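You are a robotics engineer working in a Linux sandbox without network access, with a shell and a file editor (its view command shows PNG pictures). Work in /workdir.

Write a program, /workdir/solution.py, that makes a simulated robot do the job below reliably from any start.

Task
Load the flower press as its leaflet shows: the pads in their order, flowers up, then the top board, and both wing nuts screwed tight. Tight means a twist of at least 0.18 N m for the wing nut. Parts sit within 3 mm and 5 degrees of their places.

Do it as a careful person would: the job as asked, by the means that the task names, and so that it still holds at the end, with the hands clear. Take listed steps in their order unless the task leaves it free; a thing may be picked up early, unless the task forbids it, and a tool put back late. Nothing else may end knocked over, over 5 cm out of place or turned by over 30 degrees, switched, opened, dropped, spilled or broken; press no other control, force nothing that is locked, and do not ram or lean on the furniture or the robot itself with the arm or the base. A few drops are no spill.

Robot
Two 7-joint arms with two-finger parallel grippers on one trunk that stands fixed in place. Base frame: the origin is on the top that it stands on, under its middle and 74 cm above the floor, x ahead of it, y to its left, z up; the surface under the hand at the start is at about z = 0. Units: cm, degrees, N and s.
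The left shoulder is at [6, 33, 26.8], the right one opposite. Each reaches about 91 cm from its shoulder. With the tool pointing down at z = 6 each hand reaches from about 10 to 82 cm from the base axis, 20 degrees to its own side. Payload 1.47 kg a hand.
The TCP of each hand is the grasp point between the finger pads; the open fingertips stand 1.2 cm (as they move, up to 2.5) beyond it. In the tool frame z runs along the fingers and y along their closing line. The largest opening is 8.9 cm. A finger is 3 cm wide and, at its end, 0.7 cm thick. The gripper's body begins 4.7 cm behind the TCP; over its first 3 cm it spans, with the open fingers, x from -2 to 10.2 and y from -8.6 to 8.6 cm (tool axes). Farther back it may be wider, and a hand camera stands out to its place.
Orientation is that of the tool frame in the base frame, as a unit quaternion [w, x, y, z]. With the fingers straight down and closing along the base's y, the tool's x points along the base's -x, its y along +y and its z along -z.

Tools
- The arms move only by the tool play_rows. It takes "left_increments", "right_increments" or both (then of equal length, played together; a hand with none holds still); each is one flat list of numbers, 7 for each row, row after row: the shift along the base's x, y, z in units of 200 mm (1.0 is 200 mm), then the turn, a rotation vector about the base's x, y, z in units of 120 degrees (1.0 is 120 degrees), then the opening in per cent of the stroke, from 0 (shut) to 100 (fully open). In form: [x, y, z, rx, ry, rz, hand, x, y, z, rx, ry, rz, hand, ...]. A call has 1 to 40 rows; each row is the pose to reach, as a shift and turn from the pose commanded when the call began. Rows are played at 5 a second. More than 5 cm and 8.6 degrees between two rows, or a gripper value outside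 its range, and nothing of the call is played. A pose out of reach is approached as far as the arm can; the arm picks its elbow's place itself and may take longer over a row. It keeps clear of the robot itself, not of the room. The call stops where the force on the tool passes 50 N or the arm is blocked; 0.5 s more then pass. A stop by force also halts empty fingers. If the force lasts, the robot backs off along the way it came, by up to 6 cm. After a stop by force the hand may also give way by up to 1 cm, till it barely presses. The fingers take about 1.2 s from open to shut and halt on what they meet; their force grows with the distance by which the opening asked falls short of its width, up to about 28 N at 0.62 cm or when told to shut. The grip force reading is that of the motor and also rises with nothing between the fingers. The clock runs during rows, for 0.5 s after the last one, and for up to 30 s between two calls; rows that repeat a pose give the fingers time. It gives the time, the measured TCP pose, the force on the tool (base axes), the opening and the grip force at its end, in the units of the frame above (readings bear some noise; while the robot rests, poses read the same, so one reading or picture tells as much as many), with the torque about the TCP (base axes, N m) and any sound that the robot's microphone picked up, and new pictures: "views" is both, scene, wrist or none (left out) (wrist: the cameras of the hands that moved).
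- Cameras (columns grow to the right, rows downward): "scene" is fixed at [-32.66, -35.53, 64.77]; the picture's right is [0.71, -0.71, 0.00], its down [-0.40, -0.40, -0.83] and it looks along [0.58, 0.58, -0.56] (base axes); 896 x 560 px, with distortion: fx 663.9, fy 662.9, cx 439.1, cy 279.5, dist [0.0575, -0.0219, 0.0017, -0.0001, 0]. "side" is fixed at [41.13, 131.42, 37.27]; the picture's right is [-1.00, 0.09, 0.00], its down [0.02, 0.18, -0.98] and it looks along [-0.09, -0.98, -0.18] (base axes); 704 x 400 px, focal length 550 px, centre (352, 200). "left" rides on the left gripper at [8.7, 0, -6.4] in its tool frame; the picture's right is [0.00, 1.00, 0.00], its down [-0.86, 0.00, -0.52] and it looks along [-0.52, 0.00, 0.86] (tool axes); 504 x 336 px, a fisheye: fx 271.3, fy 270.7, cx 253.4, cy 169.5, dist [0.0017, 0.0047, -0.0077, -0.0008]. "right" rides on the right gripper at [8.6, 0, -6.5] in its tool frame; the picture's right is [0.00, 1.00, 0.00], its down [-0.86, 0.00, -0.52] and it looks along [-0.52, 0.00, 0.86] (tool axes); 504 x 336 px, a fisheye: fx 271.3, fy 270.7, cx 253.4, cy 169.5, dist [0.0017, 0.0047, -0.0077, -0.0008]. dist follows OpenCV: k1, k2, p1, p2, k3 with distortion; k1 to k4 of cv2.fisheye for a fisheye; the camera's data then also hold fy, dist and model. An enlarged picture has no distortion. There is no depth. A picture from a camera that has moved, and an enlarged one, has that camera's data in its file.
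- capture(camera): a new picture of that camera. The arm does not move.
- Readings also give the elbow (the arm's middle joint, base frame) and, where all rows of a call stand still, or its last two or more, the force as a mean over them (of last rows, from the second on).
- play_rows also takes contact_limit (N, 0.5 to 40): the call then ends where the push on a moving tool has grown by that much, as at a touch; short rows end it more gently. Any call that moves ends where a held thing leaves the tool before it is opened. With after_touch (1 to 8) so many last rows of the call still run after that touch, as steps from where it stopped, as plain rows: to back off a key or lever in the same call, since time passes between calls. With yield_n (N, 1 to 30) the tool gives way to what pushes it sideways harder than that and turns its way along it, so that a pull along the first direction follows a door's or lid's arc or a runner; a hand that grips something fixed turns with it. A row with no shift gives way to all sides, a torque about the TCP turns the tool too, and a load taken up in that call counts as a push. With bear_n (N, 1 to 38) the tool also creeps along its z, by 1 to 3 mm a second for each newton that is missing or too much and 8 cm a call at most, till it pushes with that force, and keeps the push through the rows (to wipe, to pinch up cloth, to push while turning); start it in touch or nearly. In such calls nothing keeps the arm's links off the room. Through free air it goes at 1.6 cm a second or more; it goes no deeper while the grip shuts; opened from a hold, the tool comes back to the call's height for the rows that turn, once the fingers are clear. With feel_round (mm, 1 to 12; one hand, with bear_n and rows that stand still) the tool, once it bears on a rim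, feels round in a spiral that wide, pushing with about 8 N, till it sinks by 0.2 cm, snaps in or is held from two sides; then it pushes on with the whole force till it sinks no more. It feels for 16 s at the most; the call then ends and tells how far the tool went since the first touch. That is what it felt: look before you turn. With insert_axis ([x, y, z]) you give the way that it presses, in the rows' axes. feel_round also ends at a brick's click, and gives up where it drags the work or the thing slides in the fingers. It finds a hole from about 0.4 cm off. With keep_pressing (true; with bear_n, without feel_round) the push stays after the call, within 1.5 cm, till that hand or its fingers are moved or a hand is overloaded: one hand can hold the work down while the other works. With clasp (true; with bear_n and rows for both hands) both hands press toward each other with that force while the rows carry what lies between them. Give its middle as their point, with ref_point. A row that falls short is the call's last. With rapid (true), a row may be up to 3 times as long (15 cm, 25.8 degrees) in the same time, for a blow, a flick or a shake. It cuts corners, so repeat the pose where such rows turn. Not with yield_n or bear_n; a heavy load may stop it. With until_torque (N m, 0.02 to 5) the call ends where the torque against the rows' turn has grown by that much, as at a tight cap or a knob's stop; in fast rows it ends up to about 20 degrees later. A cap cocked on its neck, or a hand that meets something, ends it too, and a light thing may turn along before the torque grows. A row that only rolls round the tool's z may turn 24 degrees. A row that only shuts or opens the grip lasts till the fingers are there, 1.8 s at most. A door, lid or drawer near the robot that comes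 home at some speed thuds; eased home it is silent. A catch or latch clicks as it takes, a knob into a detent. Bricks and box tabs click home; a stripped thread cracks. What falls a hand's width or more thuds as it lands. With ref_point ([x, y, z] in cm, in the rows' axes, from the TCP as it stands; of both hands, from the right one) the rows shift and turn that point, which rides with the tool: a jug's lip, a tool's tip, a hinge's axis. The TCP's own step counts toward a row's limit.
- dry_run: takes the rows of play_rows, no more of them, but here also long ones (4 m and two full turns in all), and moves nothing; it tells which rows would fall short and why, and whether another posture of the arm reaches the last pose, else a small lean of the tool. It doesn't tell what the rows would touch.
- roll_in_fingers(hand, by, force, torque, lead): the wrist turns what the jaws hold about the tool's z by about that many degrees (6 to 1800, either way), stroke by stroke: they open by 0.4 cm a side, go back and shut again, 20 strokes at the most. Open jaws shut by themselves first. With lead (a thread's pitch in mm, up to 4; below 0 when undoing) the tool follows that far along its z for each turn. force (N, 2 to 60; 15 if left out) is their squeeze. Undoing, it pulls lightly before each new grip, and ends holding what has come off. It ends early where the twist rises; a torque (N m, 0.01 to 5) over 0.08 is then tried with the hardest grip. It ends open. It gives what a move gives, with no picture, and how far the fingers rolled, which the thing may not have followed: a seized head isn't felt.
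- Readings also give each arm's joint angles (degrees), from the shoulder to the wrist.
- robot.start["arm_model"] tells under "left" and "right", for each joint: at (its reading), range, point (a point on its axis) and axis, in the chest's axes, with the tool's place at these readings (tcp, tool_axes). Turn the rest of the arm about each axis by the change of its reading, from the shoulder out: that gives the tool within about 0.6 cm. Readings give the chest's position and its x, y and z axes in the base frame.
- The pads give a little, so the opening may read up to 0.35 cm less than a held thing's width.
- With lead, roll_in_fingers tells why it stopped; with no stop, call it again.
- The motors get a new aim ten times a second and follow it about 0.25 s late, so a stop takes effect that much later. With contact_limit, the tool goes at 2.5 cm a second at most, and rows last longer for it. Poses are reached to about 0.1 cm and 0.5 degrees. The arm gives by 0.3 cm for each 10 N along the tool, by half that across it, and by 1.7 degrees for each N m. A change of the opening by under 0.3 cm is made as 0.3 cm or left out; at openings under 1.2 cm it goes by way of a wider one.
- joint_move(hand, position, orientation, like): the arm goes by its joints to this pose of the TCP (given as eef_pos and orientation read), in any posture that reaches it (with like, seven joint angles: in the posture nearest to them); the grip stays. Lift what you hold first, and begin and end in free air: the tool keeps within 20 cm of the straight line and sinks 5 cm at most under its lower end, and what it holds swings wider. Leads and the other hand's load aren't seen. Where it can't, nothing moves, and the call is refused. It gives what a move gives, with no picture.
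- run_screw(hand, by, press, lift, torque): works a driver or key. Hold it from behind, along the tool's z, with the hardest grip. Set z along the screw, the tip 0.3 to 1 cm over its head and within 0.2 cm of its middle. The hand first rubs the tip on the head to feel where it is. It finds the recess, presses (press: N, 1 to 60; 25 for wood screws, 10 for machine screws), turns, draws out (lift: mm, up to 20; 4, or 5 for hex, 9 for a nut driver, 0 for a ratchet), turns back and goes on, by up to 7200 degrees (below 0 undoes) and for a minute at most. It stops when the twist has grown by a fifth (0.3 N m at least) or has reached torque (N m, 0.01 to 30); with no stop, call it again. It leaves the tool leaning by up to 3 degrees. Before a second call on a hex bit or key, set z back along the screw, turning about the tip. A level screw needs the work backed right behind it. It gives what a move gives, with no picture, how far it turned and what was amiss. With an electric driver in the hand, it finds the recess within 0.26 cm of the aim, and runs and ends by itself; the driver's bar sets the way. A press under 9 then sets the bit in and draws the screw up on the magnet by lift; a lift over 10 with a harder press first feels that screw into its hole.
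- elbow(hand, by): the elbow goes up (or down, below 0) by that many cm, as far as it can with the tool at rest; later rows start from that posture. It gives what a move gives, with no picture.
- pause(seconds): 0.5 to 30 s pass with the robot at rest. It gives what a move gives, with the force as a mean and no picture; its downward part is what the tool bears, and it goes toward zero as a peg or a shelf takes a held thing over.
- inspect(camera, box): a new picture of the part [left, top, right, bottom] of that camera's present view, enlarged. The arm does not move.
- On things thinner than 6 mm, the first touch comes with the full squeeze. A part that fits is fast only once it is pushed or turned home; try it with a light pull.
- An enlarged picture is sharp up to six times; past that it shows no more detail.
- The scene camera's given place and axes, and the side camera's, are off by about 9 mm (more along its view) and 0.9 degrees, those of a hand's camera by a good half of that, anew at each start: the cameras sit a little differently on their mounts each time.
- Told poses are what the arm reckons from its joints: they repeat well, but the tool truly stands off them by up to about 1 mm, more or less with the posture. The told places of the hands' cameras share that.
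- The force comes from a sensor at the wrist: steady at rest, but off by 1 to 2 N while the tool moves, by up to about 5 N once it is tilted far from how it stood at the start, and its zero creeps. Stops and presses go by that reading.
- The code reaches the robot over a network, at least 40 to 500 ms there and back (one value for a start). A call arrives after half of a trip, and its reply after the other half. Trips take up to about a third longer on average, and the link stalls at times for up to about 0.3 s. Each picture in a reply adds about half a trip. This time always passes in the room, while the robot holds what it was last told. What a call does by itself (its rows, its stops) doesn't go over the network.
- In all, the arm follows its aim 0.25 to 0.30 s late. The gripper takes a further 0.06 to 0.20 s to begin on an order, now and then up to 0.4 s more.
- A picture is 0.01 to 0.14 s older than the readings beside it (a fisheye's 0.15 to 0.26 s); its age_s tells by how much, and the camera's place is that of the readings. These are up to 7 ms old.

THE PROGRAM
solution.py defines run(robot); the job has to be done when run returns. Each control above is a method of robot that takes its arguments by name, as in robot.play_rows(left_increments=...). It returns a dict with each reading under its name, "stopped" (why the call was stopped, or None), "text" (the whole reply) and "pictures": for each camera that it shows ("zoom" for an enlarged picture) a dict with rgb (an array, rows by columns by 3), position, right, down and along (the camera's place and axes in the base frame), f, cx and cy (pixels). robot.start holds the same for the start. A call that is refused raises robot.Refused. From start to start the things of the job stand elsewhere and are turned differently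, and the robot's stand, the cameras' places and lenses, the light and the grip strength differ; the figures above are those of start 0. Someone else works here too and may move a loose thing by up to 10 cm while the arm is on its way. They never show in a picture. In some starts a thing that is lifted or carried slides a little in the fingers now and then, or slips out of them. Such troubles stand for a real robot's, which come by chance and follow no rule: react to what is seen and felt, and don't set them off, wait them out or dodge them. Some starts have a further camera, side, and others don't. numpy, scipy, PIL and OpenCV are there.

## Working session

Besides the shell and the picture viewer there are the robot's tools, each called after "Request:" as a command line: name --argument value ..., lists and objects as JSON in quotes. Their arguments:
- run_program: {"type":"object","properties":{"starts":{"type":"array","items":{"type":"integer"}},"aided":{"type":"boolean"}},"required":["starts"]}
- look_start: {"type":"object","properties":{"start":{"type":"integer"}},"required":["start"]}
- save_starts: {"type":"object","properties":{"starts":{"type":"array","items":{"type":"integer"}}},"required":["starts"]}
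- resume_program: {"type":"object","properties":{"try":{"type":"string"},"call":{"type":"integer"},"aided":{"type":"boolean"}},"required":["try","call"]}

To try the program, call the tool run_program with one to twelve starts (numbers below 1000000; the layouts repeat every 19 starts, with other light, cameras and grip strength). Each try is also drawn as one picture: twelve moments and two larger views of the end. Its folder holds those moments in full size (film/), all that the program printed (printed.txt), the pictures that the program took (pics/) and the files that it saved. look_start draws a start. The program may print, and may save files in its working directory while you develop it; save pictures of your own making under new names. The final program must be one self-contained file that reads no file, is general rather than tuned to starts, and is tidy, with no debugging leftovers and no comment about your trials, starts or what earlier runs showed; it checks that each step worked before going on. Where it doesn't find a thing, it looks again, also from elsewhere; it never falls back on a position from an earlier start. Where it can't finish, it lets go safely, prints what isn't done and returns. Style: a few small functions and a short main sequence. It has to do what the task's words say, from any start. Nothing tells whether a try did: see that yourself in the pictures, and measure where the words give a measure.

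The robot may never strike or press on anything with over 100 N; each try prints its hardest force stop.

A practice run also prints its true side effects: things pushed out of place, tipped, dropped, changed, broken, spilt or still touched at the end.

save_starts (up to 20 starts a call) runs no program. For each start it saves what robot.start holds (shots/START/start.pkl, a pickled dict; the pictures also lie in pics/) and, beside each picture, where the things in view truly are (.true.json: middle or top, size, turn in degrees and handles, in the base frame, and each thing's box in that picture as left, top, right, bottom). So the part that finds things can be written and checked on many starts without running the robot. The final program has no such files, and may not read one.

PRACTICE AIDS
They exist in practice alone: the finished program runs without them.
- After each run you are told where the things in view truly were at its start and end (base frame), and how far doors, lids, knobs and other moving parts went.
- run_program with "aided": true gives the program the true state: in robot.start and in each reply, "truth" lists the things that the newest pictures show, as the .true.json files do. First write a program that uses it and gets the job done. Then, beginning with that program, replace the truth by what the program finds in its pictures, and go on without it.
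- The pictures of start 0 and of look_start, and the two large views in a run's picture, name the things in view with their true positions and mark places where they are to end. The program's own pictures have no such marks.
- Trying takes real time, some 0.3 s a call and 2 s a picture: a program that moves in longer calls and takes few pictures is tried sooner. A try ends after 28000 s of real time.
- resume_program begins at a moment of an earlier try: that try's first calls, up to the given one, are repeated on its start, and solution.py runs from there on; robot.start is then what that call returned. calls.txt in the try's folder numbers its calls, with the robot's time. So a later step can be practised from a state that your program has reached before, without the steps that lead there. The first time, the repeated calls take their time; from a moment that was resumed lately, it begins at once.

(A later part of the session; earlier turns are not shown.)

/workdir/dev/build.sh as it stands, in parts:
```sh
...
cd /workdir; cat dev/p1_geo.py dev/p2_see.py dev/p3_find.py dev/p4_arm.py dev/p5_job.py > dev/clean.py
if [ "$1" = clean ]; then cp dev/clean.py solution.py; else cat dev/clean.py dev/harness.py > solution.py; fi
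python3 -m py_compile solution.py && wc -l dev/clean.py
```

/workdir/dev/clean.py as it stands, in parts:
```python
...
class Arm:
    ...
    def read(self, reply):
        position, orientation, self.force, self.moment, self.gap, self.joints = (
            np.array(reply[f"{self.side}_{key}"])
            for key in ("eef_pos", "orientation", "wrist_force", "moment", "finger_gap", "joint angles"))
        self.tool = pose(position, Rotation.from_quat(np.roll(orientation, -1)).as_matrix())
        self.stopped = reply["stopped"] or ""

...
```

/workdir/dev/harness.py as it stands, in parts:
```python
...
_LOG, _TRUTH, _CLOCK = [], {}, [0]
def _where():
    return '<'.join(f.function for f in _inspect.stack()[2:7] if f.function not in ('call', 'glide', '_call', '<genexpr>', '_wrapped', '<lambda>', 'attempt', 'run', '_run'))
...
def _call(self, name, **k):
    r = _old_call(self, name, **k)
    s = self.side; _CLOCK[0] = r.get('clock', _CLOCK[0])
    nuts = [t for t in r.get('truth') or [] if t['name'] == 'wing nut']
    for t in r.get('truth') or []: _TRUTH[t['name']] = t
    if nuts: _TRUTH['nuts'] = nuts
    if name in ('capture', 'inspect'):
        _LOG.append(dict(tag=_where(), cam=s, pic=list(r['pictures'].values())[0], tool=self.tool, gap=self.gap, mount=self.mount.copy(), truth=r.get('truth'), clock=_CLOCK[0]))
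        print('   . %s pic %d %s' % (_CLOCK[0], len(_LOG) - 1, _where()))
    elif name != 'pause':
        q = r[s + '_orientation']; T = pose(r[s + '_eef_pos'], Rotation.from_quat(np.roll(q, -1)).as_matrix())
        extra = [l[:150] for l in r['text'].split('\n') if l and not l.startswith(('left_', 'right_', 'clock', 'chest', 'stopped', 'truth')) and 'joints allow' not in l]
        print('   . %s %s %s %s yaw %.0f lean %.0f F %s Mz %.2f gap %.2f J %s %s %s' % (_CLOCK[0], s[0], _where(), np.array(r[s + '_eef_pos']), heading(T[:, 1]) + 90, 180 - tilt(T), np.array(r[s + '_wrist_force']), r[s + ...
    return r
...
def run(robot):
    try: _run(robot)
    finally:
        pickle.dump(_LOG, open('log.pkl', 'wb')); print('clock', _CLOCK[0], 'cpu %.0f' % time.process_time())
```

```bash
cd /workdir && python3 - <<'E'
s=open('dev/harness.py').read()
s=s.replace("def _where():","""import builtins
_TRACE, _BRIEF = open('trace.txt', 'w'), []
def print(*a):
    builtins.print(*a, file=_TRACE, flush=True)
    if str(a[0]).startswith(('Setback', 'Not done', 'The press is l', 'clock')): _BRIEF.append('%s:%s' % (int(_CLOCK[0]), ' '.join(map(str, a)).replace('Setback: ', '')[:60]))
def _where():""")
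s=s.replace("time.process_time())\n","time.process_time()); builtins.print(' | '.join(_BRIEF[:5] + ['...'] * (len(_BRIEF) > 8) + _BRIEF[5:][-3:]))\n")
s=s.replace("'stopped', 'truth'))","'stopped', 'truth', 'hardest', 'stops so'))")
open('dev/harness.py','w').write(s)
E
for s in 19 34 24; do echo == $s; grep -v "^   \. .* pic" runs/010_start$s/printed.txt | grep -v "<survey\|let_go" | head -42 | cut -c1-200; done
```

```text
== 19
33.4 calibrate [2.9s] 0.74
33.4 appraise_press [1.7s] 2 0.49 press [33.64  8.65  3.65] y-0 t11 err [ 15.34 -10.25  -1.15] y89.8 t0
33.4 appraise_press [0.2s] 1 0.78 press [18.29 18.83  4.8 ] y90 t0 F err [-0.01 -0.07 -0.  ] y-0.1 t0
49.7 find_nut [0.2s] [ 15.  -11.4   1.3] -> wing n [ 14.93 -11.41   0.51] y25 t2 err [ 0.33  0.19 -0.59] y0.4 t0
   . 51.4 l move<rise<look_at<find_nuts [ 13.12 -12.08  13.97] yaw 200 lean 0 F [-0.1  0.2 -0.2] Mz -0.01 gap 8.87 J [ 74   4   7 128  -1  48 -78]  
54.9 find_nut [0.2s] [22.2 -3.2  1.3] -> wing n [22.31 -2.98  1.51] y20 t1 err [ 0.21  0.12 -0.39] y0.7 t0
54.9 survey [11.7s] mount [-0.07  0.56  0.57  0.21 -0.07 -0.05] layers 1
      press [18.29 18.83  4.8 ] y90 t0 F err [-0.01 -0.07 -0.  ] y-0.1 t0
      plain  [33.65 26.27  1.28] y-0 t2 err [-0.05 -0.13 -0.02] y-0.1 t0
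      dog ro [33.64 17.3   1.25] y-0 t0 err [-0.06 -0.1  -0.05] y-0.1 t0
      top bo [38.24 -7.68  1.18] y-84 t4 err [-0.06  0.02 -0.02] y0.1 t4
      cornfl [33.68 35.18  1.21] y-0 t2 err [-0.02 -0.22 -0.09] y-0.2 t0
      butter [33.63  8.31  1.26] y-0 t0 err [-0.07 -0.09 -0.04] y-0.2 t0
      wing n [ 14.93 -11.41   0.51] y25 t2 err [ 0.33  0.19 -0.59] y0.4 t0
      wing n [22.31 -2.98  1.51] y20 t1 err [ 0.21  0.12 -0.39] y0.7 t0
54.9 plan [0.1s] press left grasp [ -7.4    0.     5.49  11.77 -11.77  89.44] w0.8 goal [ 28. -24.   0.] y120 t0
   . 57.5 l move<rise<pick<relocate [20.38 -3.91 14.  ] yaw 200 lean 0 F [-0.1  0.1 -0.1] Mz 0.00 gap 8.87 J [ 67  -7   2 140   0  47 -92]  
   . 59.4 l grip<pick<relocate<set_out_base [20.38 -3.89 13.99] yaw 200 lean 0 F [-0.2  0.1  0. ] Mz -0.01 gap 4.28 J [ 67  -7   2 140   0  47 -92]  
   . 61.4 l travel<pick<relocate<set_out_base [19.04 11.43 14.81] yaw 180 lean 15 F [0.  0.  0.2] Mz 0.00 gap 4.28 J [  50  -31   -1  158   12   63 -137]  
62.7 look_again [0.1s] press [18.26 18.87  4.8 ] y90 t0 F err [-0.04 -0.03 -0.  ] y-0.3 t0
   . 66.5 l feel<pick<relocate<set_out_base [19.02 11.45  9.25] yaw 180 lean 15 F [0.  0.  0.2] Mz 0.00 gap 4.28 J [  51  -22   -1  162   14   50 -140]  
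   . 68.6 l feel<pick<relocate<set_out_base [18.2  11.51  6.3 ] yaw 180 lean 15 F [0.1 0.1 0.5] Mz 0.00 gap 4.28 J [  53  -18    0  165   17   43 -141]  
   . 70.4 l grip<pick<relocate<set_out_base [18.21 11.53  6.3 ] yaw 180 lean 15 F [0.2 0.6 0.5] Mz -0.01 gap 0.75 J [  53  -18    0  165   17   43 -141]  
   . 71.7 l move<pick<relocate<set_out_base [18.18 11.54  9.42] yaw 180 lean 15 F [ 0.1  0.2 -1.8] Mz 0.00 gap 0.75 J [  52  -24    0  164   15   51 -139]  
   . 73.8 l move<relocate<set_out_base [30.01 11.49  9.41] yaw 180 lean 15 F [-0.3  0.1 -1.6] Mz -0.01 gap 0.75 J [  45   -6   -8  147   10   52 -151]  
   . 76.3 l travel<travel<put<relocate<set_out_base [30.97 -9.41  9.44] yaw 195 lean 11 F [-0.2  0.1 -1.6] Mz 0.01 gap 0.75 J [  54   17    2  118   12   50 -117]  
   . 78.5 l travel<travel<put<relocate<set_out_base [ 31.75 -30.4    9.42] yaw 210 lean 15 F [-0.2  0.2 -1.5] Mz 0.00 gap 0.75 J [ 62  51   3  65  14  64 -93]  
   . 81.4 l feel<put<relocate<set_out_base [ 31.8  -30.35   5.53] yaw 210 lean 15 F [-0.2  0.1 -0.6] Mz -0.01 gap 0.75 J [ 61  54   4  66  14  60 -94] row 10 (left hand): the force on the tool changed
   . 83.7 l grip<release<put<relocate [ 31.66 -30.39   5.47] yaw 210 lean 15 F [-0.2  0.   0.4] Mz 0.00 gap 2.55 J [ 61  54   4  66  14  60 -94]  
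   . 85.3 l move<rise<release<put [ 31.74 -30.35  13.95] yaw 210 lean 15 F [ 0.1  0.3 -0.4] Mz 0.01 gap 2.58 J [ 61  48   4  62  12  70 -91]  
85.3 set_out_base [0.4s] ==> False {}
114.0 appraise_press [1.6s] 2 0.51 press [33.64  8.67  3.62] y-0 t12 err [ 5.44 32.67 -0.38] y60.9 t0
129.3 find_nut [0.2s] [ 14.8 -11.4   1.3] -> wing n [ 14.82 -11.25   0.47] y25 t2 err [ 0.22  0.35 -0.63] y0.0 t0
   . 131.0 l move<rise<look_at<find_nuts [ 13.41 -12.83  13.29] yaw 226 lean 0 F [-0.1  0.2 -0.1] Mz 0.00 gap 2.55 J [ 73   6   8 126  -1  48 -52]  ['left hand out of reach, approached as far as the a
134.4 find_nut [0.2s] [22.  -3.4  1.3] -> wing n [22.21 -2.87  1.53] y20 t0 err [ 0.11  0.23 -0.37] y0.6 t0
134.4 survey [10.4s] mount [-0.07  0.56  0.57  0.21 -0.07 -0.05] layers 2
      press [33.64  8.67  3.62] y-0 t12 err [ 5.44 32.67 -0.38] y60.9 t0
      plain  [33.65 26.31  1.2 ] y-0 t2 err [-0.05 -0.09 -0.1 ] y-0.2 t0
      cornfl [33.67 35.18  1.23] y-0 t0 err [-0.03 -0.22 -0.07] y-0.3 t0
      top bo [38.25 -7.7   1.15] y-84 t4 err [-0.05 -0.   -0.05] y0.2 t4
      dog ro [33.65 17.29  1.23] y-0 t0 err [-0.05 -0.11 -0.07] y-0.1 t0
      wing n [ 14.82 -11.25   0.47] y25 t2 err [ 0.22  0.35 -0.63] y0.0 t0
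== 34
30.6 calibrate [2.7s] 0.74
30.6 appraise_press [0.6s] 1 0.72 press [17.73 33.29  4.5 ] y98 t12 err [ 0.13  0.09 -0.  ] y-0.2 t11
45.4 find_nut [0.2s] [26.   6.   1.3] -> wing n [26.17  6.16  0.72] y55 t1 err [ 0.37  0.26 -0.38] y-0.1 t0
   . 46.9 l move<rise<look_at<find_nuts [24.07  5.36 14.02] yaw 200 lean 0 F [ 0.   0.  -0.1] Mz 0.01 gap 8.87 J [  56  -20    1  153    0   47 -103]  
50.6 find_nut [0.2s] [21.2 19.4  1.3] -> wing n [21.06 19.75  1.56] y74 t1 err [-0.04  0.25 -0.34] y0.6 t0
50.6 survey [12.2s] mount [-0.24 -0.22  0.54  0.24 -0.05  0.09] layers 1
      press [17.73 33.29  4.5 ] y98 t12 err [ 0.13  0.09 -0.  ] y-0.2 t11
      plain  [38.83 41.46  1.27] y-0 t1 err [ 0.13  0.06 -0.03] y-0.0 t0
      top bo [37.96  5.55  1.1 ] y80 t3 err [0.16 0.05 0.  ] y-0.3 t3
      cornfl [38.84 50.54  1.22] y-0 t1 err [ 0.14  0.14 -0.08] y-0.3 t0
      butter [38.84 23.48  1.26] y-0 t1 err [ 0.14  0.08 -0.04] y-0.0 t0
      dog ro [38.85 32.47  1.23] y-0 t1 err [ 0.15  0.07 -0.07] y-0.1 t0
      wing n [26.17  6.16  0.72] y55 t1 err [ 0.37  0.26 -0.38] y-0.1 t0
      wing n [21.06 19.75  1.56] y74 t1 err [-0.04  0.25 -0.34] y0.6 t0
50.6 plan [0.1s] press right grasp [ -7.4    0.     5.49  11.77  11.77 -89.44] w0.8 goal [ 30. -14.   0.] y180 t0
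   . 52.2 l move<rise<rest<pick [21.86 17.51 13.98] yaw -70 lean 0 F [ 0.3 -0.1  0.2] Mz 0.00 gap 8.87 J [ 44 -49   0 171   0  58 -26]  
   . 54.0 l travel<travel<travel<rest<pick [25.12 30.03 21.71] yaw -40 lean 11 F [ 0.1 -0.4  0.1] Mz -0.01 gap 8.87 J [  4 -50  -1 157   5  83 -38]  
   . 55.7 l travel<travel<travel<rest<pick [28.53 42.61 29.49] yaw -13 lean 22 F [ 0.2 -1.1  0. ] Mz -0.04 gap 8.87 J [-33 -30  -1 133  10  97 -48]  
   . 57.2 l travel<travel<travel<rest<pick [31.83 55.15 37.2 ] yaw 16 lean 24 F [ 0.6 -0.8 -0.5] Mz -0.03 gap 8.87 J [-49 -11  -2 104  14 106 -35]  
   . 58.5 l travel<travel<travel<travel<rest [33.46 61.47 41.08] yaw 33 lean 17 F [ 0.4 -0.7 -0.3] Mz -0.01 gap 8.87 J [-50  -4  -3  90  11 106 -19]  
   . 61.6 l travel<travel<travel<travel<rest [35.09 67.63 44.98] yaw 50 lean 0 F [0.1 0.1 0. ] Mz 0.00 gap 8.87 J [ 33  -1 -82  80  -1 100   1]  
   . 63.2 r grip<pick<relocate<set_out_base [ 27.12 -32.97  56.13] yaw 0 lean 0 F [ 0.1 -0.3 -0.2] Mz 0.00 gap 4.31 J [  0 -30   0  85   0 125   0]  
   . 65.6 r travel<travel<travel<pick<relocate [ 26.99 -22.38  48.95] yaw 2 lean 1 F [0.2 0.  0.2] Mz 0.00 gap 4.31 J [ 19 -35   4 103   2 113  21] ght hand): the arm was blocked; the commanded pose i
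Setback: the right arm fell short: stopped (right hand): the arm was blocked; the commanded pose is now the measured one
95.4 appraise_press [0.2s] 1 0.72 press [17.74 33.31  4.5 ] y98 t12 err [ 0.14  0.11 -0.  ] y-0.3 t11
106.9 find_nut [0.2s] [26.2  6.2  1.3] -> wing n [26.13  6.31  0.57] y55 t2 err [ 0.33  0.41 -0.53] y0.1 t0
   . 108.4 l move<rise<look_at<find_nuts [24.82  4.8  14.02] yaw 226 lean 0 F [-0.1 -0.2  0. ] Mz 0.01 gap 8.87 J [ 55 -18   1 151   0  47 -78]  ['stops so far: 1']
114.3 find_nut [0.7s] [ 40.6 -27.2   1.3] -> None
   . 116.5 l move<rise<look_at<find_nuts [ 39.2  -28.56  14.  ] yaw 226 lean 0 F [ 0.  -0.2 -0.1] Mz 0.01 gap 8.87 J [ 62  56   0  46   0  77 -72]  ['stops so far: 1']
123.0 find_nut [0.2s] [21.2 19.4  1.3] -> wing n [21.12 19.88  1.44] y73 t1 err [ 0.02  0.38 -0.46] y0.1 t0
123.0 survey [9.5s] mount [-0.24 -0.22  0.54  0.24 -0.05  0.09] layers 1
      press [17.74 33.31  4.5 ] y98 t12 err [ 0.14  0.11 -0.  ] y-0.3 t11
      plain  [38.85 41.47  1.26] y-0 t1 err [ 0.15  0.07 -0.04] y-0.0 t0
      top bo [37.97  5.57  1.1 ] y80 t3 err [0.17 0.07 0.  ] y-0.3 t3
      cornfl [38.88 50.58  1.13] y-0 t2 err [ 0.18  0.18 -0.17] y-0.5 t0
      butter [38.86 23.49  1.27] y0 t1 err [ 0.16  0.09 -0.03] y0.0 t0
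      dog ro [38.86 32.48  1.24] y-0 t0 err [ 0.16  0.08 -0.06] y-0.0 t0
      wing n [26.13  6.31  0.57] y55 t2 err [ 0.33  0.41 -0.53] y0.1 t0
      wing n [21.12 19.88  1.44] y73 t1 err [ 0.02  0.38 -0.46] y0.1 t0
123.0 plan [0.1s] press right grasp [ -7.4    0.     5.49  11.77  11.77 -89.44] w0.8 goal [ 30. -14.   0.] y180 t0
   . 124.7 l move<rise<rest<pick [21.23 17.39 14.02] yaw -89 lean 0 F [ 0.  -0.2 -0.2] Mz 0.00 gap 8.87 J [ 46 -51  -1 171   0  59 -43]  ['stops so far: 1']
   . 126.5 l travel<travel<travel<rest<pick [24.66 29.93 21.74] yaw -55 lean 11 F [ 0.2 -0.5  0.1] Mz -0.01 gap 8.87 J [  4 -51  -1 157   4  84 -52]  ['stops so far: 1']
== 24
29.7 calibrate [2.8s] 0.81
29.7 appraise_press [0.2s] 1 0.73 press [ 15.58 -10.45   4.34] y105 t3 err [ 0.08  0.05 -0.06] y0.1 t3
44.5 find_nut [0.2s] [35.4 -9.6  1.3] -> wing n [35.41 -9.41  0.84] y135 t1 err [ 0.21  0.19 -0.26] y-0.3 t0
   . 46.8 l move<rise<look_at<find_nuts [ 33.5  -10.27  14.02] yaw 200 lean 0 F [ 0.   0.1 -0.1] Mz 0.01 gap 8.88 J [  55   14    2  115    0   51 -102]  
49.5 find_nut [0.2s] [25.2 -9.2  1.3] -> wing n [25.16 -9.02  0.76] y87 t1 err [ 0.26  0.18 -0.34] y0.8 t0
49.5 survey [10.1s] mount [-0.75  0.02  0.21  0.21  0.23  0.61] layers 1
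      press [ 15.58 -10.45   4.34] y105 t3 err [ 0.08  0.05 -0.06] y0.1 t3
      top bo [33.81 -0.56  1.42] y-0 t0 err [0.11 0.04 0.02] y-0.1 t0
      plain  [33.83 26.46  1.24] y-0 t0 err [ 0.13  0.06 -0.06] y-0.0 t0
      cornfl [33.83 35.46  1.23] y-0 t0 err [ 0.13  0.06 -0.07] y-0.0 t0
      butter [33.81  8.43  1.26] y-0 t0 err [ 0.11  0.03 -0.04] y-0.0 t0
      dog ro [14.49 18.48  1.25] y49 t1 err [ 0.09  0.08 -0.05] y-0.5 t0
      wing n [35.41 -9.41  0.84] y135 t1 err [ 0.21  0.19 -0.26] y-0.3 t0
      wing n [25.16 -9.02  0.76] y87 t1 err [ 0.26  0.18 -0.34] y0.8 t0
49.5 plan [0.1s] press left grasp [-7.4  -0.    5.49 -0.   -0.   90.  ] w0.8 goal [ 34. -20.   0.] y180 t0
   . 51.1 l move<rise<pick<relocate [23.29 -9.89 13.95] yaw 200 lean 0 F [0.2 0.1 0. ] Mz 0.01 gap 8.88 J [ 69   5  -1 126   0  48 -92]  
   . 52.9 l grip<pick<relocate<set_out_base [23.3  -9.91 13.96] yaw 200 lean 0 F [0.2 0.  0. ] Mz 0.01 gap 4.32 J [ 69   5  -1 126   0  48 -92]  
Setback: joint_move was refused: it found no way there; nothing moved
85.5 appraise_press [1.6s] 2 0.59 press [33.81  8.82  3.64] y-0 t12 err [18.31 19.32 -0.76] y74.9 t3
98.3 find_nut [0.2s] [35.2 -9.4  1.3] -> wing n [35.29 -9.39  0.97] y135 t0 err [ 0.09  0.21 -0.13] y0.3 t0
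   . 100.7 l move<rise<look_at<find_nuts [ 33.8  -10.81  13.96] yaw 226 lean 0 F [ 0.   0.2 -0.1] Mz 0.01 gap 7.32 J [ 56  15   2 113  -1  52 -76]  
103.1 find_nut [0.2s] [25.2 -9.2  1.3] -> wing n [25.12 -8.89  0.59] y87 t2 err [ 0.22  0.31 -0.51] y0.8 t0
103.1 survey [7.8s] mount [-0.75  0.02  0.21  0.21  0.23  0.61] layers 2
      press [33.81  8.82  3.64] y-0 t12 err [18.31 19.32 -0.76] y74.9 t3
      plain  [33.81 26.46  1.25] y-0 t0 err [ 0.11  0.06 -0.05] y-0.0 t0
      top bo [33.81 -0.57  1.39] y-0 t0 err [ 0.11  0.03 -0.01] y-0.0 t0
      cornfl [33.82 35.43  1.24] y0 t0 err [ 0.12  0.03 -0.06] y0.0 t0
      dog ro [14.48 18.48  1.23] y49 t0 err [ 0.08  0.08 -0.07] y-0.5 t0
      wing n [35.29 -9.39  0.97] y135 t0 err [ 0.09  0.21 -0.13] y0.3 t0
      wing n [25.12 -8.89  0.59] y87 t2 err [ 0.22  0.31 -0.51] y0.8 t0
103.1 plan [0.1s] press left grasp [-7.4  -0.    5.49 -0.   -0.   90.  ] w0.8 goal [ 34. -20.   0.] y0 t0
   . 104.8 l move<rise<pick<relocate [ 23.81 -10.63  14.01] yaw 226 lean 0 F [0.1 0.  0. ] Mz 0.00 gap 7.32 J [ 68   7   0 124   0  49 -66]  
   . 106.3 l grip<pick<relocate<set_out_base [ 23.81 -10.63  13.99] yaw 226 lean 0 F [ 0.2  0.  -0.1] Mz 0.00 gap 4.32 J [ 68   7   0 124   0  49 -66]  
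   . 111.0 l travel<pick<relocate<set_out_base [26.39  9.78 13.98] yaw 90 lean 12 F [-0.2  0.3  0.2] Mz 0.02 gap 4.32 J [ 42 -31   2 164  16  40 123]  
112.3 look_again [0.5s] press [33.81  8.31  3.34] y0 t9 err [18.31 18.81 -1.06] y75.2 t3
   . 116.4 l feel<pick<relocate<set_out_base [26.35  9.02  7.68] yaw 90 lean 10 F [-0.2  0.   0.4] Mz 0.02 gap 4.32 J [ 44 -17   5 165  18  25 123]  
   . 118.4 l feel<pick<relocate<set_out_base [26.35  8.54  4.69] yaw 90 lean 9 F [-0.2  0.  -0.1] Mz 0.01 gap 4.32 J [ 45  -9   6 165  21  18 121]  
   . 120.0 l grip<pick<relocate<set_out_base [26.38  8.51  4.69] yaw 90 lean 9 F [-0.2  0.2 -0.1] Mz 0.01 gap 0.00 J [ 45  -9   6 165  21  18 121]  
Setback: the fingers missed the press
151.4 appraise_press [1.5s] 2 0.56 press [33.81  8.84  3.62] y0 t14 err [18.31 19.34 -0.78] y75.0 t3
167.9 find_nut [0.2s] [35.2 -9.4  1.3] -> wing n [35.46 -9.44  0.8 ] y135 t1 err [ 0.26  0.16 -0.3 ] y0.3 t0
   . 170.3 l move<rise<look_at<find_nuts [33.16 -9.52 13.99] yaw 184 lean 0 F [-0.4  0.2 -0.2] Mz 0.00 gap 3.00 J [  55   12    2  117   -1   51 -118]  
```

```bash
cd /workdir && cat dev/build.sh && cat dev/harness.py && cat dev/p1_geo.py dev/p2_see.py
```

```text
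#!/bin/bash
cd /workdir; cat dev/p1_geo.py dev/p2_see.py dev/p3_find.py dev/p4_arm.py dev/p5_job.py > dev/clean.py
if [ "$1" = clean ]; then cp dev/clean.py solution.py; else cat dev/clean.py dev/harness.py > solution.py; fi
python3 -m py_compile solution.py && wc -l dev/clean.py


# ======== development harness (not part of the final program)
import pickle, time, inspect as _inspect
np.set_printoptions(precision=2, suppress=True, linewidth=220)
_LOG, _TRUTH, _CLOCK = [], {}, [0]
import builtins
_TRACE, _BRIEF = open('trace.txt', 'w'), []
def print(*a):
    builtins.print(*a, file=_TRACE, flush=True)
    if str(a[0]).startswith(('Setback', 'Not done', 'The press is l', 'clock')): _BRIEF.append('%s:%s' % (int(_CLOCK[0]), ' '.join(map(str, a)).replace('Setback: ', '')[:60]))
def _where():
    return '<'.join(f.function for f in _inspect.stack()[2:7] if f.function not in ('call', 'glide', '_call', '<genexpr>', '_wrapped', '<lambda>', 'attempt', 'run', '_run'))
_old_call = Arm.call
def _call(self, name, **k):
    r = _old_call(self, name, **k)
    s = self.side; _CLOCK[0] = r.get('clock', _CLOCK[0])
    nuts = [t for t in r.get('truth') or [] if t['name'] == 'wing nut']
    for t in r.get('truth') or []: _TRUTH[t['name']] = t
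    if nuts: _TRUTH['nuts'] = nuts
    if name in ('capture', 'inspect'):
        _LOG.append(dict(tag=_where(), cam=s, pic=list(r['pictures'].values())[0], tool=self.tool, gap=self.gap, mount=self.mount.copy(), truth=r.get('truth'), clock=_CLOCK[0]))
        print('   . %s pic %d %s' % (_CLOCK[0], len(_LOG) - 1, _where()))
    elif name != 'pause':
        q = r[s + '_orientation']; T = pose(r[s + '_eef_pos'], Rotation.from_quat(np.roll(q, -1)).as_matrix())
        extra = [l[:150] for l in r['text'].split('\n') if l and not l.startswith(('left_', 'right_', 'clock', 'chest', 'stopped', 'truth', 'hardest', 'stops so')) and 'joints allow' not in l]
        print('   . %s %s %s %s yaw %.0f lean %.0f F %s Mz %.2f gap %.2f J %s %s %s' % (_CLOCK[0], s[0], _where(), np.array(r[s + '_eef_pos']), heading(T[:, 1]) + 90, 180 - tilt(T), np.array(r[s + '_wrist_force']), r[s + '_moment'][2], r[s + '_finger_gap'], np.round(r[s + '_joint angles']).astype(int), (r['stopped'] or '')[11:75], extra or ''))
    return r
Arm.call = _call
def _err(p):
    if p.shape is NUT:
        c = carry(p.pose, [0, 0, 1.1]); ts = _TRUTH.get('nuts')
        t = min(ts, key=lambda t: norm(c - t['centre'])) if ts else None
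    else:
        t = _TRUTH.get(BASE if p.name == 'press' else p.name); c = carry(p.pose, [0, 0, 4 if p.name in ('press', BASE) else KINDS[p.name].thickness / 2])
    return '%s %s y%.0f t%.0f%s%s' % (p.name[:6], c, heading(p.pose[:, 0]), tilt(p.pose), ' F' * (p.spread is FLAT), '' if t is None else ' err %s y%.1f t%d' % (c - t['centre'], wrap(2 * (heading(p.pose[:, 0]) - t['yaw'])) / 2, t['tilt']))
def _wrap(owner, name, after):
    old = owner[name] if isinstance(owner, dict) else getattr(owner, name)
    def _wrapped(*a, **k):
        t = time.process_time(); r = old(*a, **k); text = after(r, *a, **k)
        if text: print('%s %s [%.1fs] %s' % (_CLOCK[0], name, time.process_time() - t, text))
        return r
    owner.__setitem__(name, _wrapped) if isinstance(owner, dict) else setattr(owner, name, _wrapped)
_G = globals()
_wrap(Bench, 'survey', lambda r, b: 'mount %s layers %d\n      ' % (b.left.mount, len(b.layers)) + '\n      '.join(_err(p) for p in b.parts()))
_wrap(Bench, 'look_again', lambda r, b, p: _err(p))
_wrap(Bench, 'appraise_press', lambda r, b, v, l, T: r[0] and '%d %.2f %s' % (len(l), r[0], _err(r[1])))
_wrap(Bench, 'plan', lambda r, b, p, *a: p.name + (' none' if r is None else ' %s grasp %s w%.1f goal %s y%.0f t%.0f' % (r[0].side, twist(r[1].pose @ turn(x=180)), r[1].width, r[2][:3, 3], heading(r[2][:, 0]), tilt(r[2]))))
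_wrap(_G, 'calibrate', lambda r, *a: '%.2f' % r)
_wrap(_G, 'find_nut', lambda r, v, s, *a: '%s -> %s' % (s, r and _err(r)))
_wrap(_G, 'thread_slab', lambda r, b, s, g: '%s grip %s press %s' % (r, twist(g @ turn(x=180) @ turn(z=180 * (g[0, 0] < 0))), _err(b.press)))
_wrap(_G, 'thread_nut', lambda r, b, n, g, s: '%s bolt-seat %s' % (r, n.pose[:2, 3] - s[:2, 3]))
for _n in ('set_out_base', 'load', 'start_nut', 'tighten'): _wrap(_G, _n, lambda r, b, **k: '==> %s %s' % (r, k))
_old_fit = fit
def fit(parts, views, reach=0.6, others=(), mount=None):
    r = _old_fit(parts, views, reach, others, mount); w = _inspect.stack()[1].function
    if w == 'thread_nut' and reach < 0.2: print('     fit', parts[0].name, '%.2f' % r, 'in tool', twist(inv(views[0].tool @ shift(z=2.68) @ turn(x=180)) @ parts[0].pose @ turn(z=180 * (parts[0].pose[:, 0] @ views[0].tool[:, 0] < 0))))
    return r
_run = run
def run(robot):
    try: _run(robot)
    finally:
        pickle.dump(_LOG, open('log.pkl', 'wb')); print('clock', _CLOCK[0], 'cpu %.0f' % time.process_time()); builtins.print(' | '.join(_BRIEF[:5] + ['...'] * (len(_BRIEF) > 8) + _BRIEF[5:][-3:]))
"""Loads a flower press: four pads in the leaflet's order, the top board, then both wing nuts.

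The left hand does the work. The right hand fetches what lies too near the left arm, and holds the
press while a nut is tightened. Units are cm, degrees and N; poses are 4 x 4 matrices.
"""
from collections import namedtuple
from contextlib import suppress
from functools import partial
from itertools import product
from operator import itemgetter

import cv2
import numpy as np
from numpy.linalg import inv, norm
from scipy.spatial.transform import Rotation

LENGTH, WIDTH, HOLE, BOLT_TIP, MAT_HEIGHT = 18.0, 5.6, 7.4, 8.0, 0.8
WHITE, WOOD = (222, 220, 214), (192, 156, 96)
Kind = namedtuple("Kind", "thickness body face petal")
KINDS = {
    "press base": Kind(1.6, WOOD, WOOD, WOOD),
    "buttercup pad": Kind(0.9, (213, 195, 48), WHITE, (216, 191, 35)),
    "cornflower pad": Kind(0.9, (77, 117, 192), WHITE, (72, 105, 200)),
    "dog rose pad": Kind(0.9, (211, 116, 162), WHITE, (219, 143, 172)),
    "plain pad": Kind(0.9, WHITE, WHITE, WHITE),
    "top board": Kind(1.2, WOOD, WOOD, (178, 42, 34)),
}
BASE, *ORDER = KINDS
LOOSE, LYING, FLAT = np.array([[2, 2, 1, 10, 10, 10], [2, 2, 0.5, 2, 2, 10], [2, 2, 0.003, 0.02, 0.02, 10]])


class Setback(Exception):
    """A step did not work out."""


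def need(condition, trouble):
    if not condition:
        raise Setback(trouble)


# ---------------------------------------------------------------- geometry

def pose(position=(0, 0, 0), axes=np.eye(3)):
    T = np.eye(4)
    T[:3, :3], T[:3, 3] = axes, position
    return T


def shift(x=0, y=0, z=0):
    return pose((x, y, z))


def turn(x=0, y=0, z=0):
    return pose(axes=Rotation.from_rotvec([x, y, z], degrees=True).as_matrix())


def facing(yaw, lean=0):
    """The tool pointing down, with its camera toward the yaw and raised by the lean."""
    return turn(z=yaw) @ turn(x=180) @ turn(y=lean)


def raised(T, z):
    return shift(z=max(0, z - T[2, 3])) @ T


def twist(T):
    return np.r_[T[:3, 3], Rotation.from_matrix(T[:3, :3]).as_rotvec(degrees=True)]


def carry(T, points):
    return np.asarray(points) @ T[:3, :3].T + T[:3, 3]


def apart(A, B):
    return norm(A[:3, 3] - B[:3, 3])


def offset(A, B):
    """The shift and the turn that lead from pose A to pose B, in the base's axes."""
    return np.r_[B[:3, 3] - A[:3, 3], twist(B @ inv(A))[3:]]


def heading(vector):
    return np.degrees(np.arctan2(vector[1], vector[0]))


def tilt(T):
    return np.degrees(np.arccos(np.clip(T[2, 2], -1, 1)))


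def wrap(angle):
    return (angle + 180) % 360 - 180


def grid(*axes):
    return np.stack(np.meshgrid(*axes, indexing="ij"), -1).astype(float)


def rectangle(length, width):
    return np.array([[1, 1], [-1, 1], [-1, -1], [1, -1]]) * [length / 2, width / 2]


def circle(radius, x=0, corners=24):
    angles = np.linspace(0, 2 * np.pi, corners, endpoint=False)
    return np.c_[x + radius * np.cos(angles), radius * np.sin(angles)]


class Shape:
    """Convex solids, with sample points on their edges and on the lines drawn on them."""

    def __init__(self, spacing):
        self.spacing, self.solids, self.edges = spacing, [], np.zeros((0, 5, 3))

    def edge(self, a, b, face, other, sharp=True, T=np.eye(4)):
        count = max(1, round(norm(b - a) / self.spacing))
        points = carry(T, a + np.outer((np.arange(count) + 0.5) / count, b - a))
        vectors = np.array([(b - a) / norm(b - a), face, other]) @ T[:3, :3].T
        self.edges = np.r_[self.edges, [[point, *vectors, [sharp] * 3] for point in points]]

    def marking(self, outline, z, up=1):
        corners = np.c_[outline, np.full(len(outline), z)]
        for a, b in zip(corners, np.roll(corners, -1, 0)):
            self.edge(a, b, (0, 0, up), (0, 0, up))
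        return self

    def prism(self, outline, low, high, T=np.eye(4), rims=True):
        up = np.array([0, 0, 1.0])
        corners = np.c_[outline, np.zeros(len(outline))]
        sides = np.cross(np.roll(corners, -1, 0) - corners, up)
        sides /= norm(sides, axis=1, keepdims=True)
        for a, b, side, last in zip(corners, np.roll(corners, -1, 0), sides, np.roll(sides, 1, 0)):
            self.edge(a + low * up, a + high * up, side, last, side @ last < 0.1, T)
            for z, face in ((low, -up), (high, up)) if rims else ():
                self.edge(a + z * up, b + z * up, side, face, True, T)
        normals = np.r_[sides, [up, -up]]
        self.solids.append(np.c_[normals, np.r_[-(sides * corners).sum(1), -high, low]] @ inv(T))
        return self

    def entry(self, eye, points):
        """At what share of the way from the eye to each point the shape begins, else 1; in the shape's frame."""
        first = np.ones(len(points))
        for planes in self.solids:
            rate = (points - eye) @ planes[:, :3].T
            at = -(planes[:, :3] @ eye + planes[:, 3] + 0.02) / np.where(rate == 0, 1e-9, rate)
            enter, leave = np.where(rate < 0, at, 0).max(1), np.where(rate >= 0, at, 1).min(1)
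            first = np.minimum(first, np.where(enter < leave, enter, 1))
        return first

    def outline(self, T, eye):
        """The points and directions of the edges that show from the eye, in the shape's frame."""
        eye = carry(inv(T), eye)
        points, directions, face, other, sharp = self.edges.transpose(1, 0, 2)
        first, second = (((eye - points) * normal).sum(1) > 0 for normal in (face, other))
        shown = (first != second) | (first & (sharp[:, 0] > 0))
        shown[shown] = self.entry(eye, points[shown]) == 1
        return points[shown], directions[shown]


def stack_height(layers):
    return sum(KINDS[name].thickness for name in layers)


def stack_shape(layers):
    """Slabs on top of each other. Origin in the middle of the underside, x toward the flowers' heads."""
    shape, top = Shape(0.6), 0
    for name in layers:
        shape.prism(rectangle(LENGTH, WIDTH), top, top + KINDS[name].thickness)
        top += KINDS[name].thickness
    if KINDS[layers[-1]].body != KINDS[layers[-1]].face:
        shape.marking(rectangle(12.0, 5.0), top)
    for x in (-HOLE, HOLE):
        if layers[0] == BASE:
            shape.prism(circle(0.4, x), top, BOLT_TIP - 0.3, rims=False).marking(circle(0.3, x, 12), BOLT_TIP)
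        else:
            shape.marking(circle(0.5, x, 12), top)
    return shape


def nut_shape():
    """Origin in the middle of the underside, x along the wings."""
    shape = Shape(0.2).prism(circle(0.9), 0, 1.1).marking(circle(0.45), 1.1).marking(circle(0.45), 0, -1)
    wing = np.array([[0.75, 0.3], [1.4, 0.66], [1.95, 1.52], [1.8, 2.12], [1.55, 2.22], [1.15, 2.17], [0.7, 1.1]])
    for side in (0, 180):
        shape.prism(wing, -0.18, 0.18, turn(z=side) @ turn(x=90))
    return shape


def finger_reach(gap):
    """How far the fingertips stand beyond the TCP."""
    return np.sqrt(30.25 - (gap / 2 - 0.87) ** 2) - 2.99


def finger_shape(gap):
    shape = Shape(9)
    for side in (-1, 1):
        for thickness, end in ((1.0, finger_reach(gap) + 0.1), (2.6, finger_reach(gap) - 2.4)):
            shape.prism(rectangle(3.3, thickness) + [0, side * (gap + thickness - 0.1) / 2], -6, end, rims=False)
    return shape


class Part:
    """A shape at a pose; the spread says how far a fit may take it from there."""

    def __init__(self, name, shape, T, spread=LOOSE):
        self.name, self.shape, self.pose, self.spread = name, shape, T, spread

    @property
    def points(self):
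        return carry(self.pose, self.shape.edges[:, 0])

    @property
    def middle(self):
        return self.points.mean(0)

    def entry(self, eye, points):
        return self.shape.entry(carry(inv(self.pose), eye), carry(inv(self.pose), points))


# ---------------------------------------------------------------- seeing

MOUNT = np.array([0.3, 0.3, 0.3, 0.5, 0.5, 0.5])
Match = namedtuple("Match", "view part points pixels normals weights")


class View:
    """A picture of a hand camera. The mount is that camera's measured offset, in the tool's axes."""

    def __init__(self, picture, tool, gap, mount):
        self.lens, self.tool, self.mount, self.fingers = picture, tool, mount, finger_shape(gap)
        self.image = cv2.GaussianBlur(np.float32(picture["rgb"]), (0, 0), 0.7)
        axes = Rotation.from_matrix(np.array([picture[k] for k in ("right", "down", "along")]).T)
        self.told = inv(tool) @ pose(picture["position"], axes.as_matrix())

    @property
    def eye(self):
        return carry(self.tool, self.told[:3, 3] + self.mount[:3])

    def project(self, points):
        lens = self.lens
        local = (points - self.eye) @ (self.tool @ turn(*self.mount[3:]) @ self.told)[:3, :3]
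        scale = 1 / np.maximum(local[..., 2], 1e-3)
        if lens.get("model") == "fisheye":
            off = norm(local[..., :2], axis=-1) + 1e-9
            angle = np.arctan2(off, local[..., 2])
            scale = angle * np.polyval([*lens["dist"][::-1], 1], np.minimum(angle, 1.2) ** 2) / off
        return local[..., :2] * scale[..., None] * [lens["f"], lens.get("fy", lens["f"])] + [lens["cx"], lens["cy"]]

    def shows(self, points, parts=()):
        pixels = self.project(points)
        shown = ((pixels > 3) & (pixels < np.array(self.image.shape[1::-1]) - 4)).all(-1)
        for part in (Part("fingers", self.fingers, self.tool), *parts):
            shown[shown] = part.entry(self.eye, points[shown]) == 1
        return shown

    def sample(self, pixels):
        return cv2.remap(self.image, np.float32(pixels), None, cv2.INTER_LINEAR, borderMode=cv2.BORDER_REPLICATE)

    def colours(self, points):
        return self.sample(self.project(points).reshape(-1, points.shape[-2], 2)).reshape(points.shape)

    def onto(self, points, z):
        """Where the lines of sight through the points meet the level z."""
        rays = points - self.eye
        return self.eye + rays * (z - self.eye[2]) / rays[..., 2:]


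def match(view, part, reach, others=()):
    """Looks for a step in colour across each edge of the part, within reach (cm) of where it should be."""
    points, directions = part.shape.outline(part.pose, view.eye)
    shown = view.shows(carry(part.pose, points), [other for other in others if other is not part])
    points, directions = points[shown], directions[shown]
    if len(points) < 8:
        return Match(view, part, points[:0], np.zeros((0, 2)), np.zeros((0, 2)), np.zeros(0))
    pixels = view.project(carry(part.pose, points))
    along = view.project(carry(part.pose, points + 0.01 * directions)) - pixels
    along /= norm(along, axis=1, keepdims=True) + 1e-12
    normals = along[:, ::-1] * [1, -1]
    reach = max(1.5, reach * view.lens["f"] / norm(part.pose[:3, 3] - view.eye))
    steps = np.arange(-round(reach) * 2 - 4, round(reach) * 2 + 5) / 2
    lines = pixels[:, None] + steps[:, None] * normals[:, None]
    profile = sum(view.sample(lines + k * along[:, None]) for k in (-1, 0, 1)) / 3
    slope = norm(profile[:, 2:] - profile[:, :-2], axis=2)
    left, middle, right = slope[:, :-2], slope[:, 1:-1], slope[:, 2:]
    peaks = np.sqrt(middle) * (middle > left) * (middle >= right) * np.exp(-(steps[2:-2] / reach) ** 2)
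    best = np.arange(len(points)), peaks.argmax(1)
    fine = (right - left)[best] / np.maximum((2 * middle - left - right)[best], 1e-6) / 4
    found = pixels + (steps[2:-2][best[1]] + np.clip(fine, -0.25, 0.25))[:, None] * normals
    return Match(view, part, points, found, normals, np.clip(middle[best] / 8 - 0.3, 0, 1) * (peaks[best] > 0))


def misses(m):
    return ((m.pixels - m.view.project(carry(m.part.pose, m.points))) * m.normals).sum(1)


def solve(matches, priors, tolerance, mount=None):
    """Moves the parts, and the camera's mount if it is given, so that their edges meet the matches."""
    slots = {part: slice(6 * i, 6 * i + 6) for i, part in enumerate(priors)}
    stiffness = 1 / np.r_[np.ravel([part.spread for part in priors]), MOUNT if mount is not None else MOUNT * 1e-6] ** 2
    for _ in range(4):
        offsets = [twist(inv(prior) @ part.pose) for part, prior in priors.items()]
        H, g = np.diag(stiffness), -stiffness * np.r_[np.ravel(offsets), np.zeros(6) if mount is None else mount]
        for m in matches:
            world, error = carry(m.part.pose, m.points), misses(m)
            moved = m.view.project(world[:, None] + 0.01 * np.eye(3)) - m.view.project(world)[:, None]
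            rate = 100 * (moved * m.normals[:, None]).sum(2)
            J = np.zeros((len(error), len(g)))
            for slot, T, origin, sign in ((slots.get(m.part), m.part.pose, m.part.pose[:3, 3], 1),
                                          (slice(-6, None), m.view.tool, m.view.eye, -1)):
                if slot:
                    J[:, slot] = sign * np.c_[rate @ T[:3, :3], np.radians(np.cross(world - origin, rate)) @ T[:3, :3]]
            scale = np.maximum(0.6, tolerance * norm(rate, axis=1))
            weights = m.weights / (1 + (error / scale) ** 2) ** 2 / scale ** 2 / 4
            H, g = H + J.T @ (weights[:, None] * J), g + J.T @ (weights * error)
        step = np.linalg.solve(H, g)
        for part, slot in slots.items():
            part.pose = part.pose @ pose(step[slot][:3]) @ turn(*step[slot][3:])
        if mount is not None:
            mount += step[-6:]


def fit(parts, views, reach=0.6, others=(), mount=None):
    """Fits the parts to the views and returns the share of their edges that was found."""
    priors = {part: part.pose for part in parts}
    for near in reach * np.array([1, 0.7, 0.45, 0.25, 0.12]):
        matches = [match(view, part, near, [*parts, *others]) for view in views for part in parts]
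        solve(matches, priors, near / 2, mount)
    found = np.concatenate([m.weights * (abs(misses(m)) < max(1, m.view.lens["f"] / 500)) for m in matches])
    return found.sum() / max(len(found), 40)


def ranked(options):
    return sorted(options, key=itemgetter(0), reverse=True)


def search(view, shape, poses, radius, cell, keep):
    """Slides the shape, in each of the poses, over the view as seen from above; returns the best places."""
    centre, span = poses[0][:3, 3], round(radius / cell)
    margin = round(norm(shape.edges[:, 0], axis=1).max() * 1.6 / cell)
    axis = np.arange(-span - margin, span + margin + 1) * cell
    floor = centre + grid(axis, axis, [0])[:, :, 0]
    image, shown = view.colours(floor), view.shows(floor)
    dx, dy = (cv2.Sobel(image, -1, *order) / 8 for order in ((0, 1), (1, 0)))
    responses = []
    for angle in np.radians(np.arange(0, 180, 15)):
        across = norm(dy * np.cos(angle) - dx * np.sin(angle), axis=2)
        along = norm(dx * np.cos(angle) + dy * np.sin(angle), axis=2)
        sharp = np.clip((across - 2 * along - 1) / 8, 0, 1)
        sharp = cv2.GaussianBlur(cv2.dilate(np.float32(sharp), np.ones((3, 3))), (0, 0), 0.7)
        responses.append(np.where(shown, sharp, np.float32(0.35)))
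    found = []
    for T in poses:
        points, directions = shape.outline(T, view.eye)
        a, b = (view.onto(carry(T, points + k * directions), centre[2])[:, :2] for k in (0, 0.01))
        cells = np.clip(np.round((a - centre[:2]) / cell).astype(int) + margin, 0, 2 * margin)
        bins = np.round(heading((b - a).T) / 15).astype(int) % 12
        score = sum(responses[k][i:i + 2 * span + 1, j:j + 2 * span + 1] for k, (i, j) in zip(bins, cells)) / len(a)
        for i, j in np.argwhere((score == cv2.dilate(score, np.ones((15, 15)))) & (score > 0.4)):
            found.append((score[i, j], shift((i - span) * cell, (j - span) * cell) @ T))
    return ranked(found)[:keep]
```

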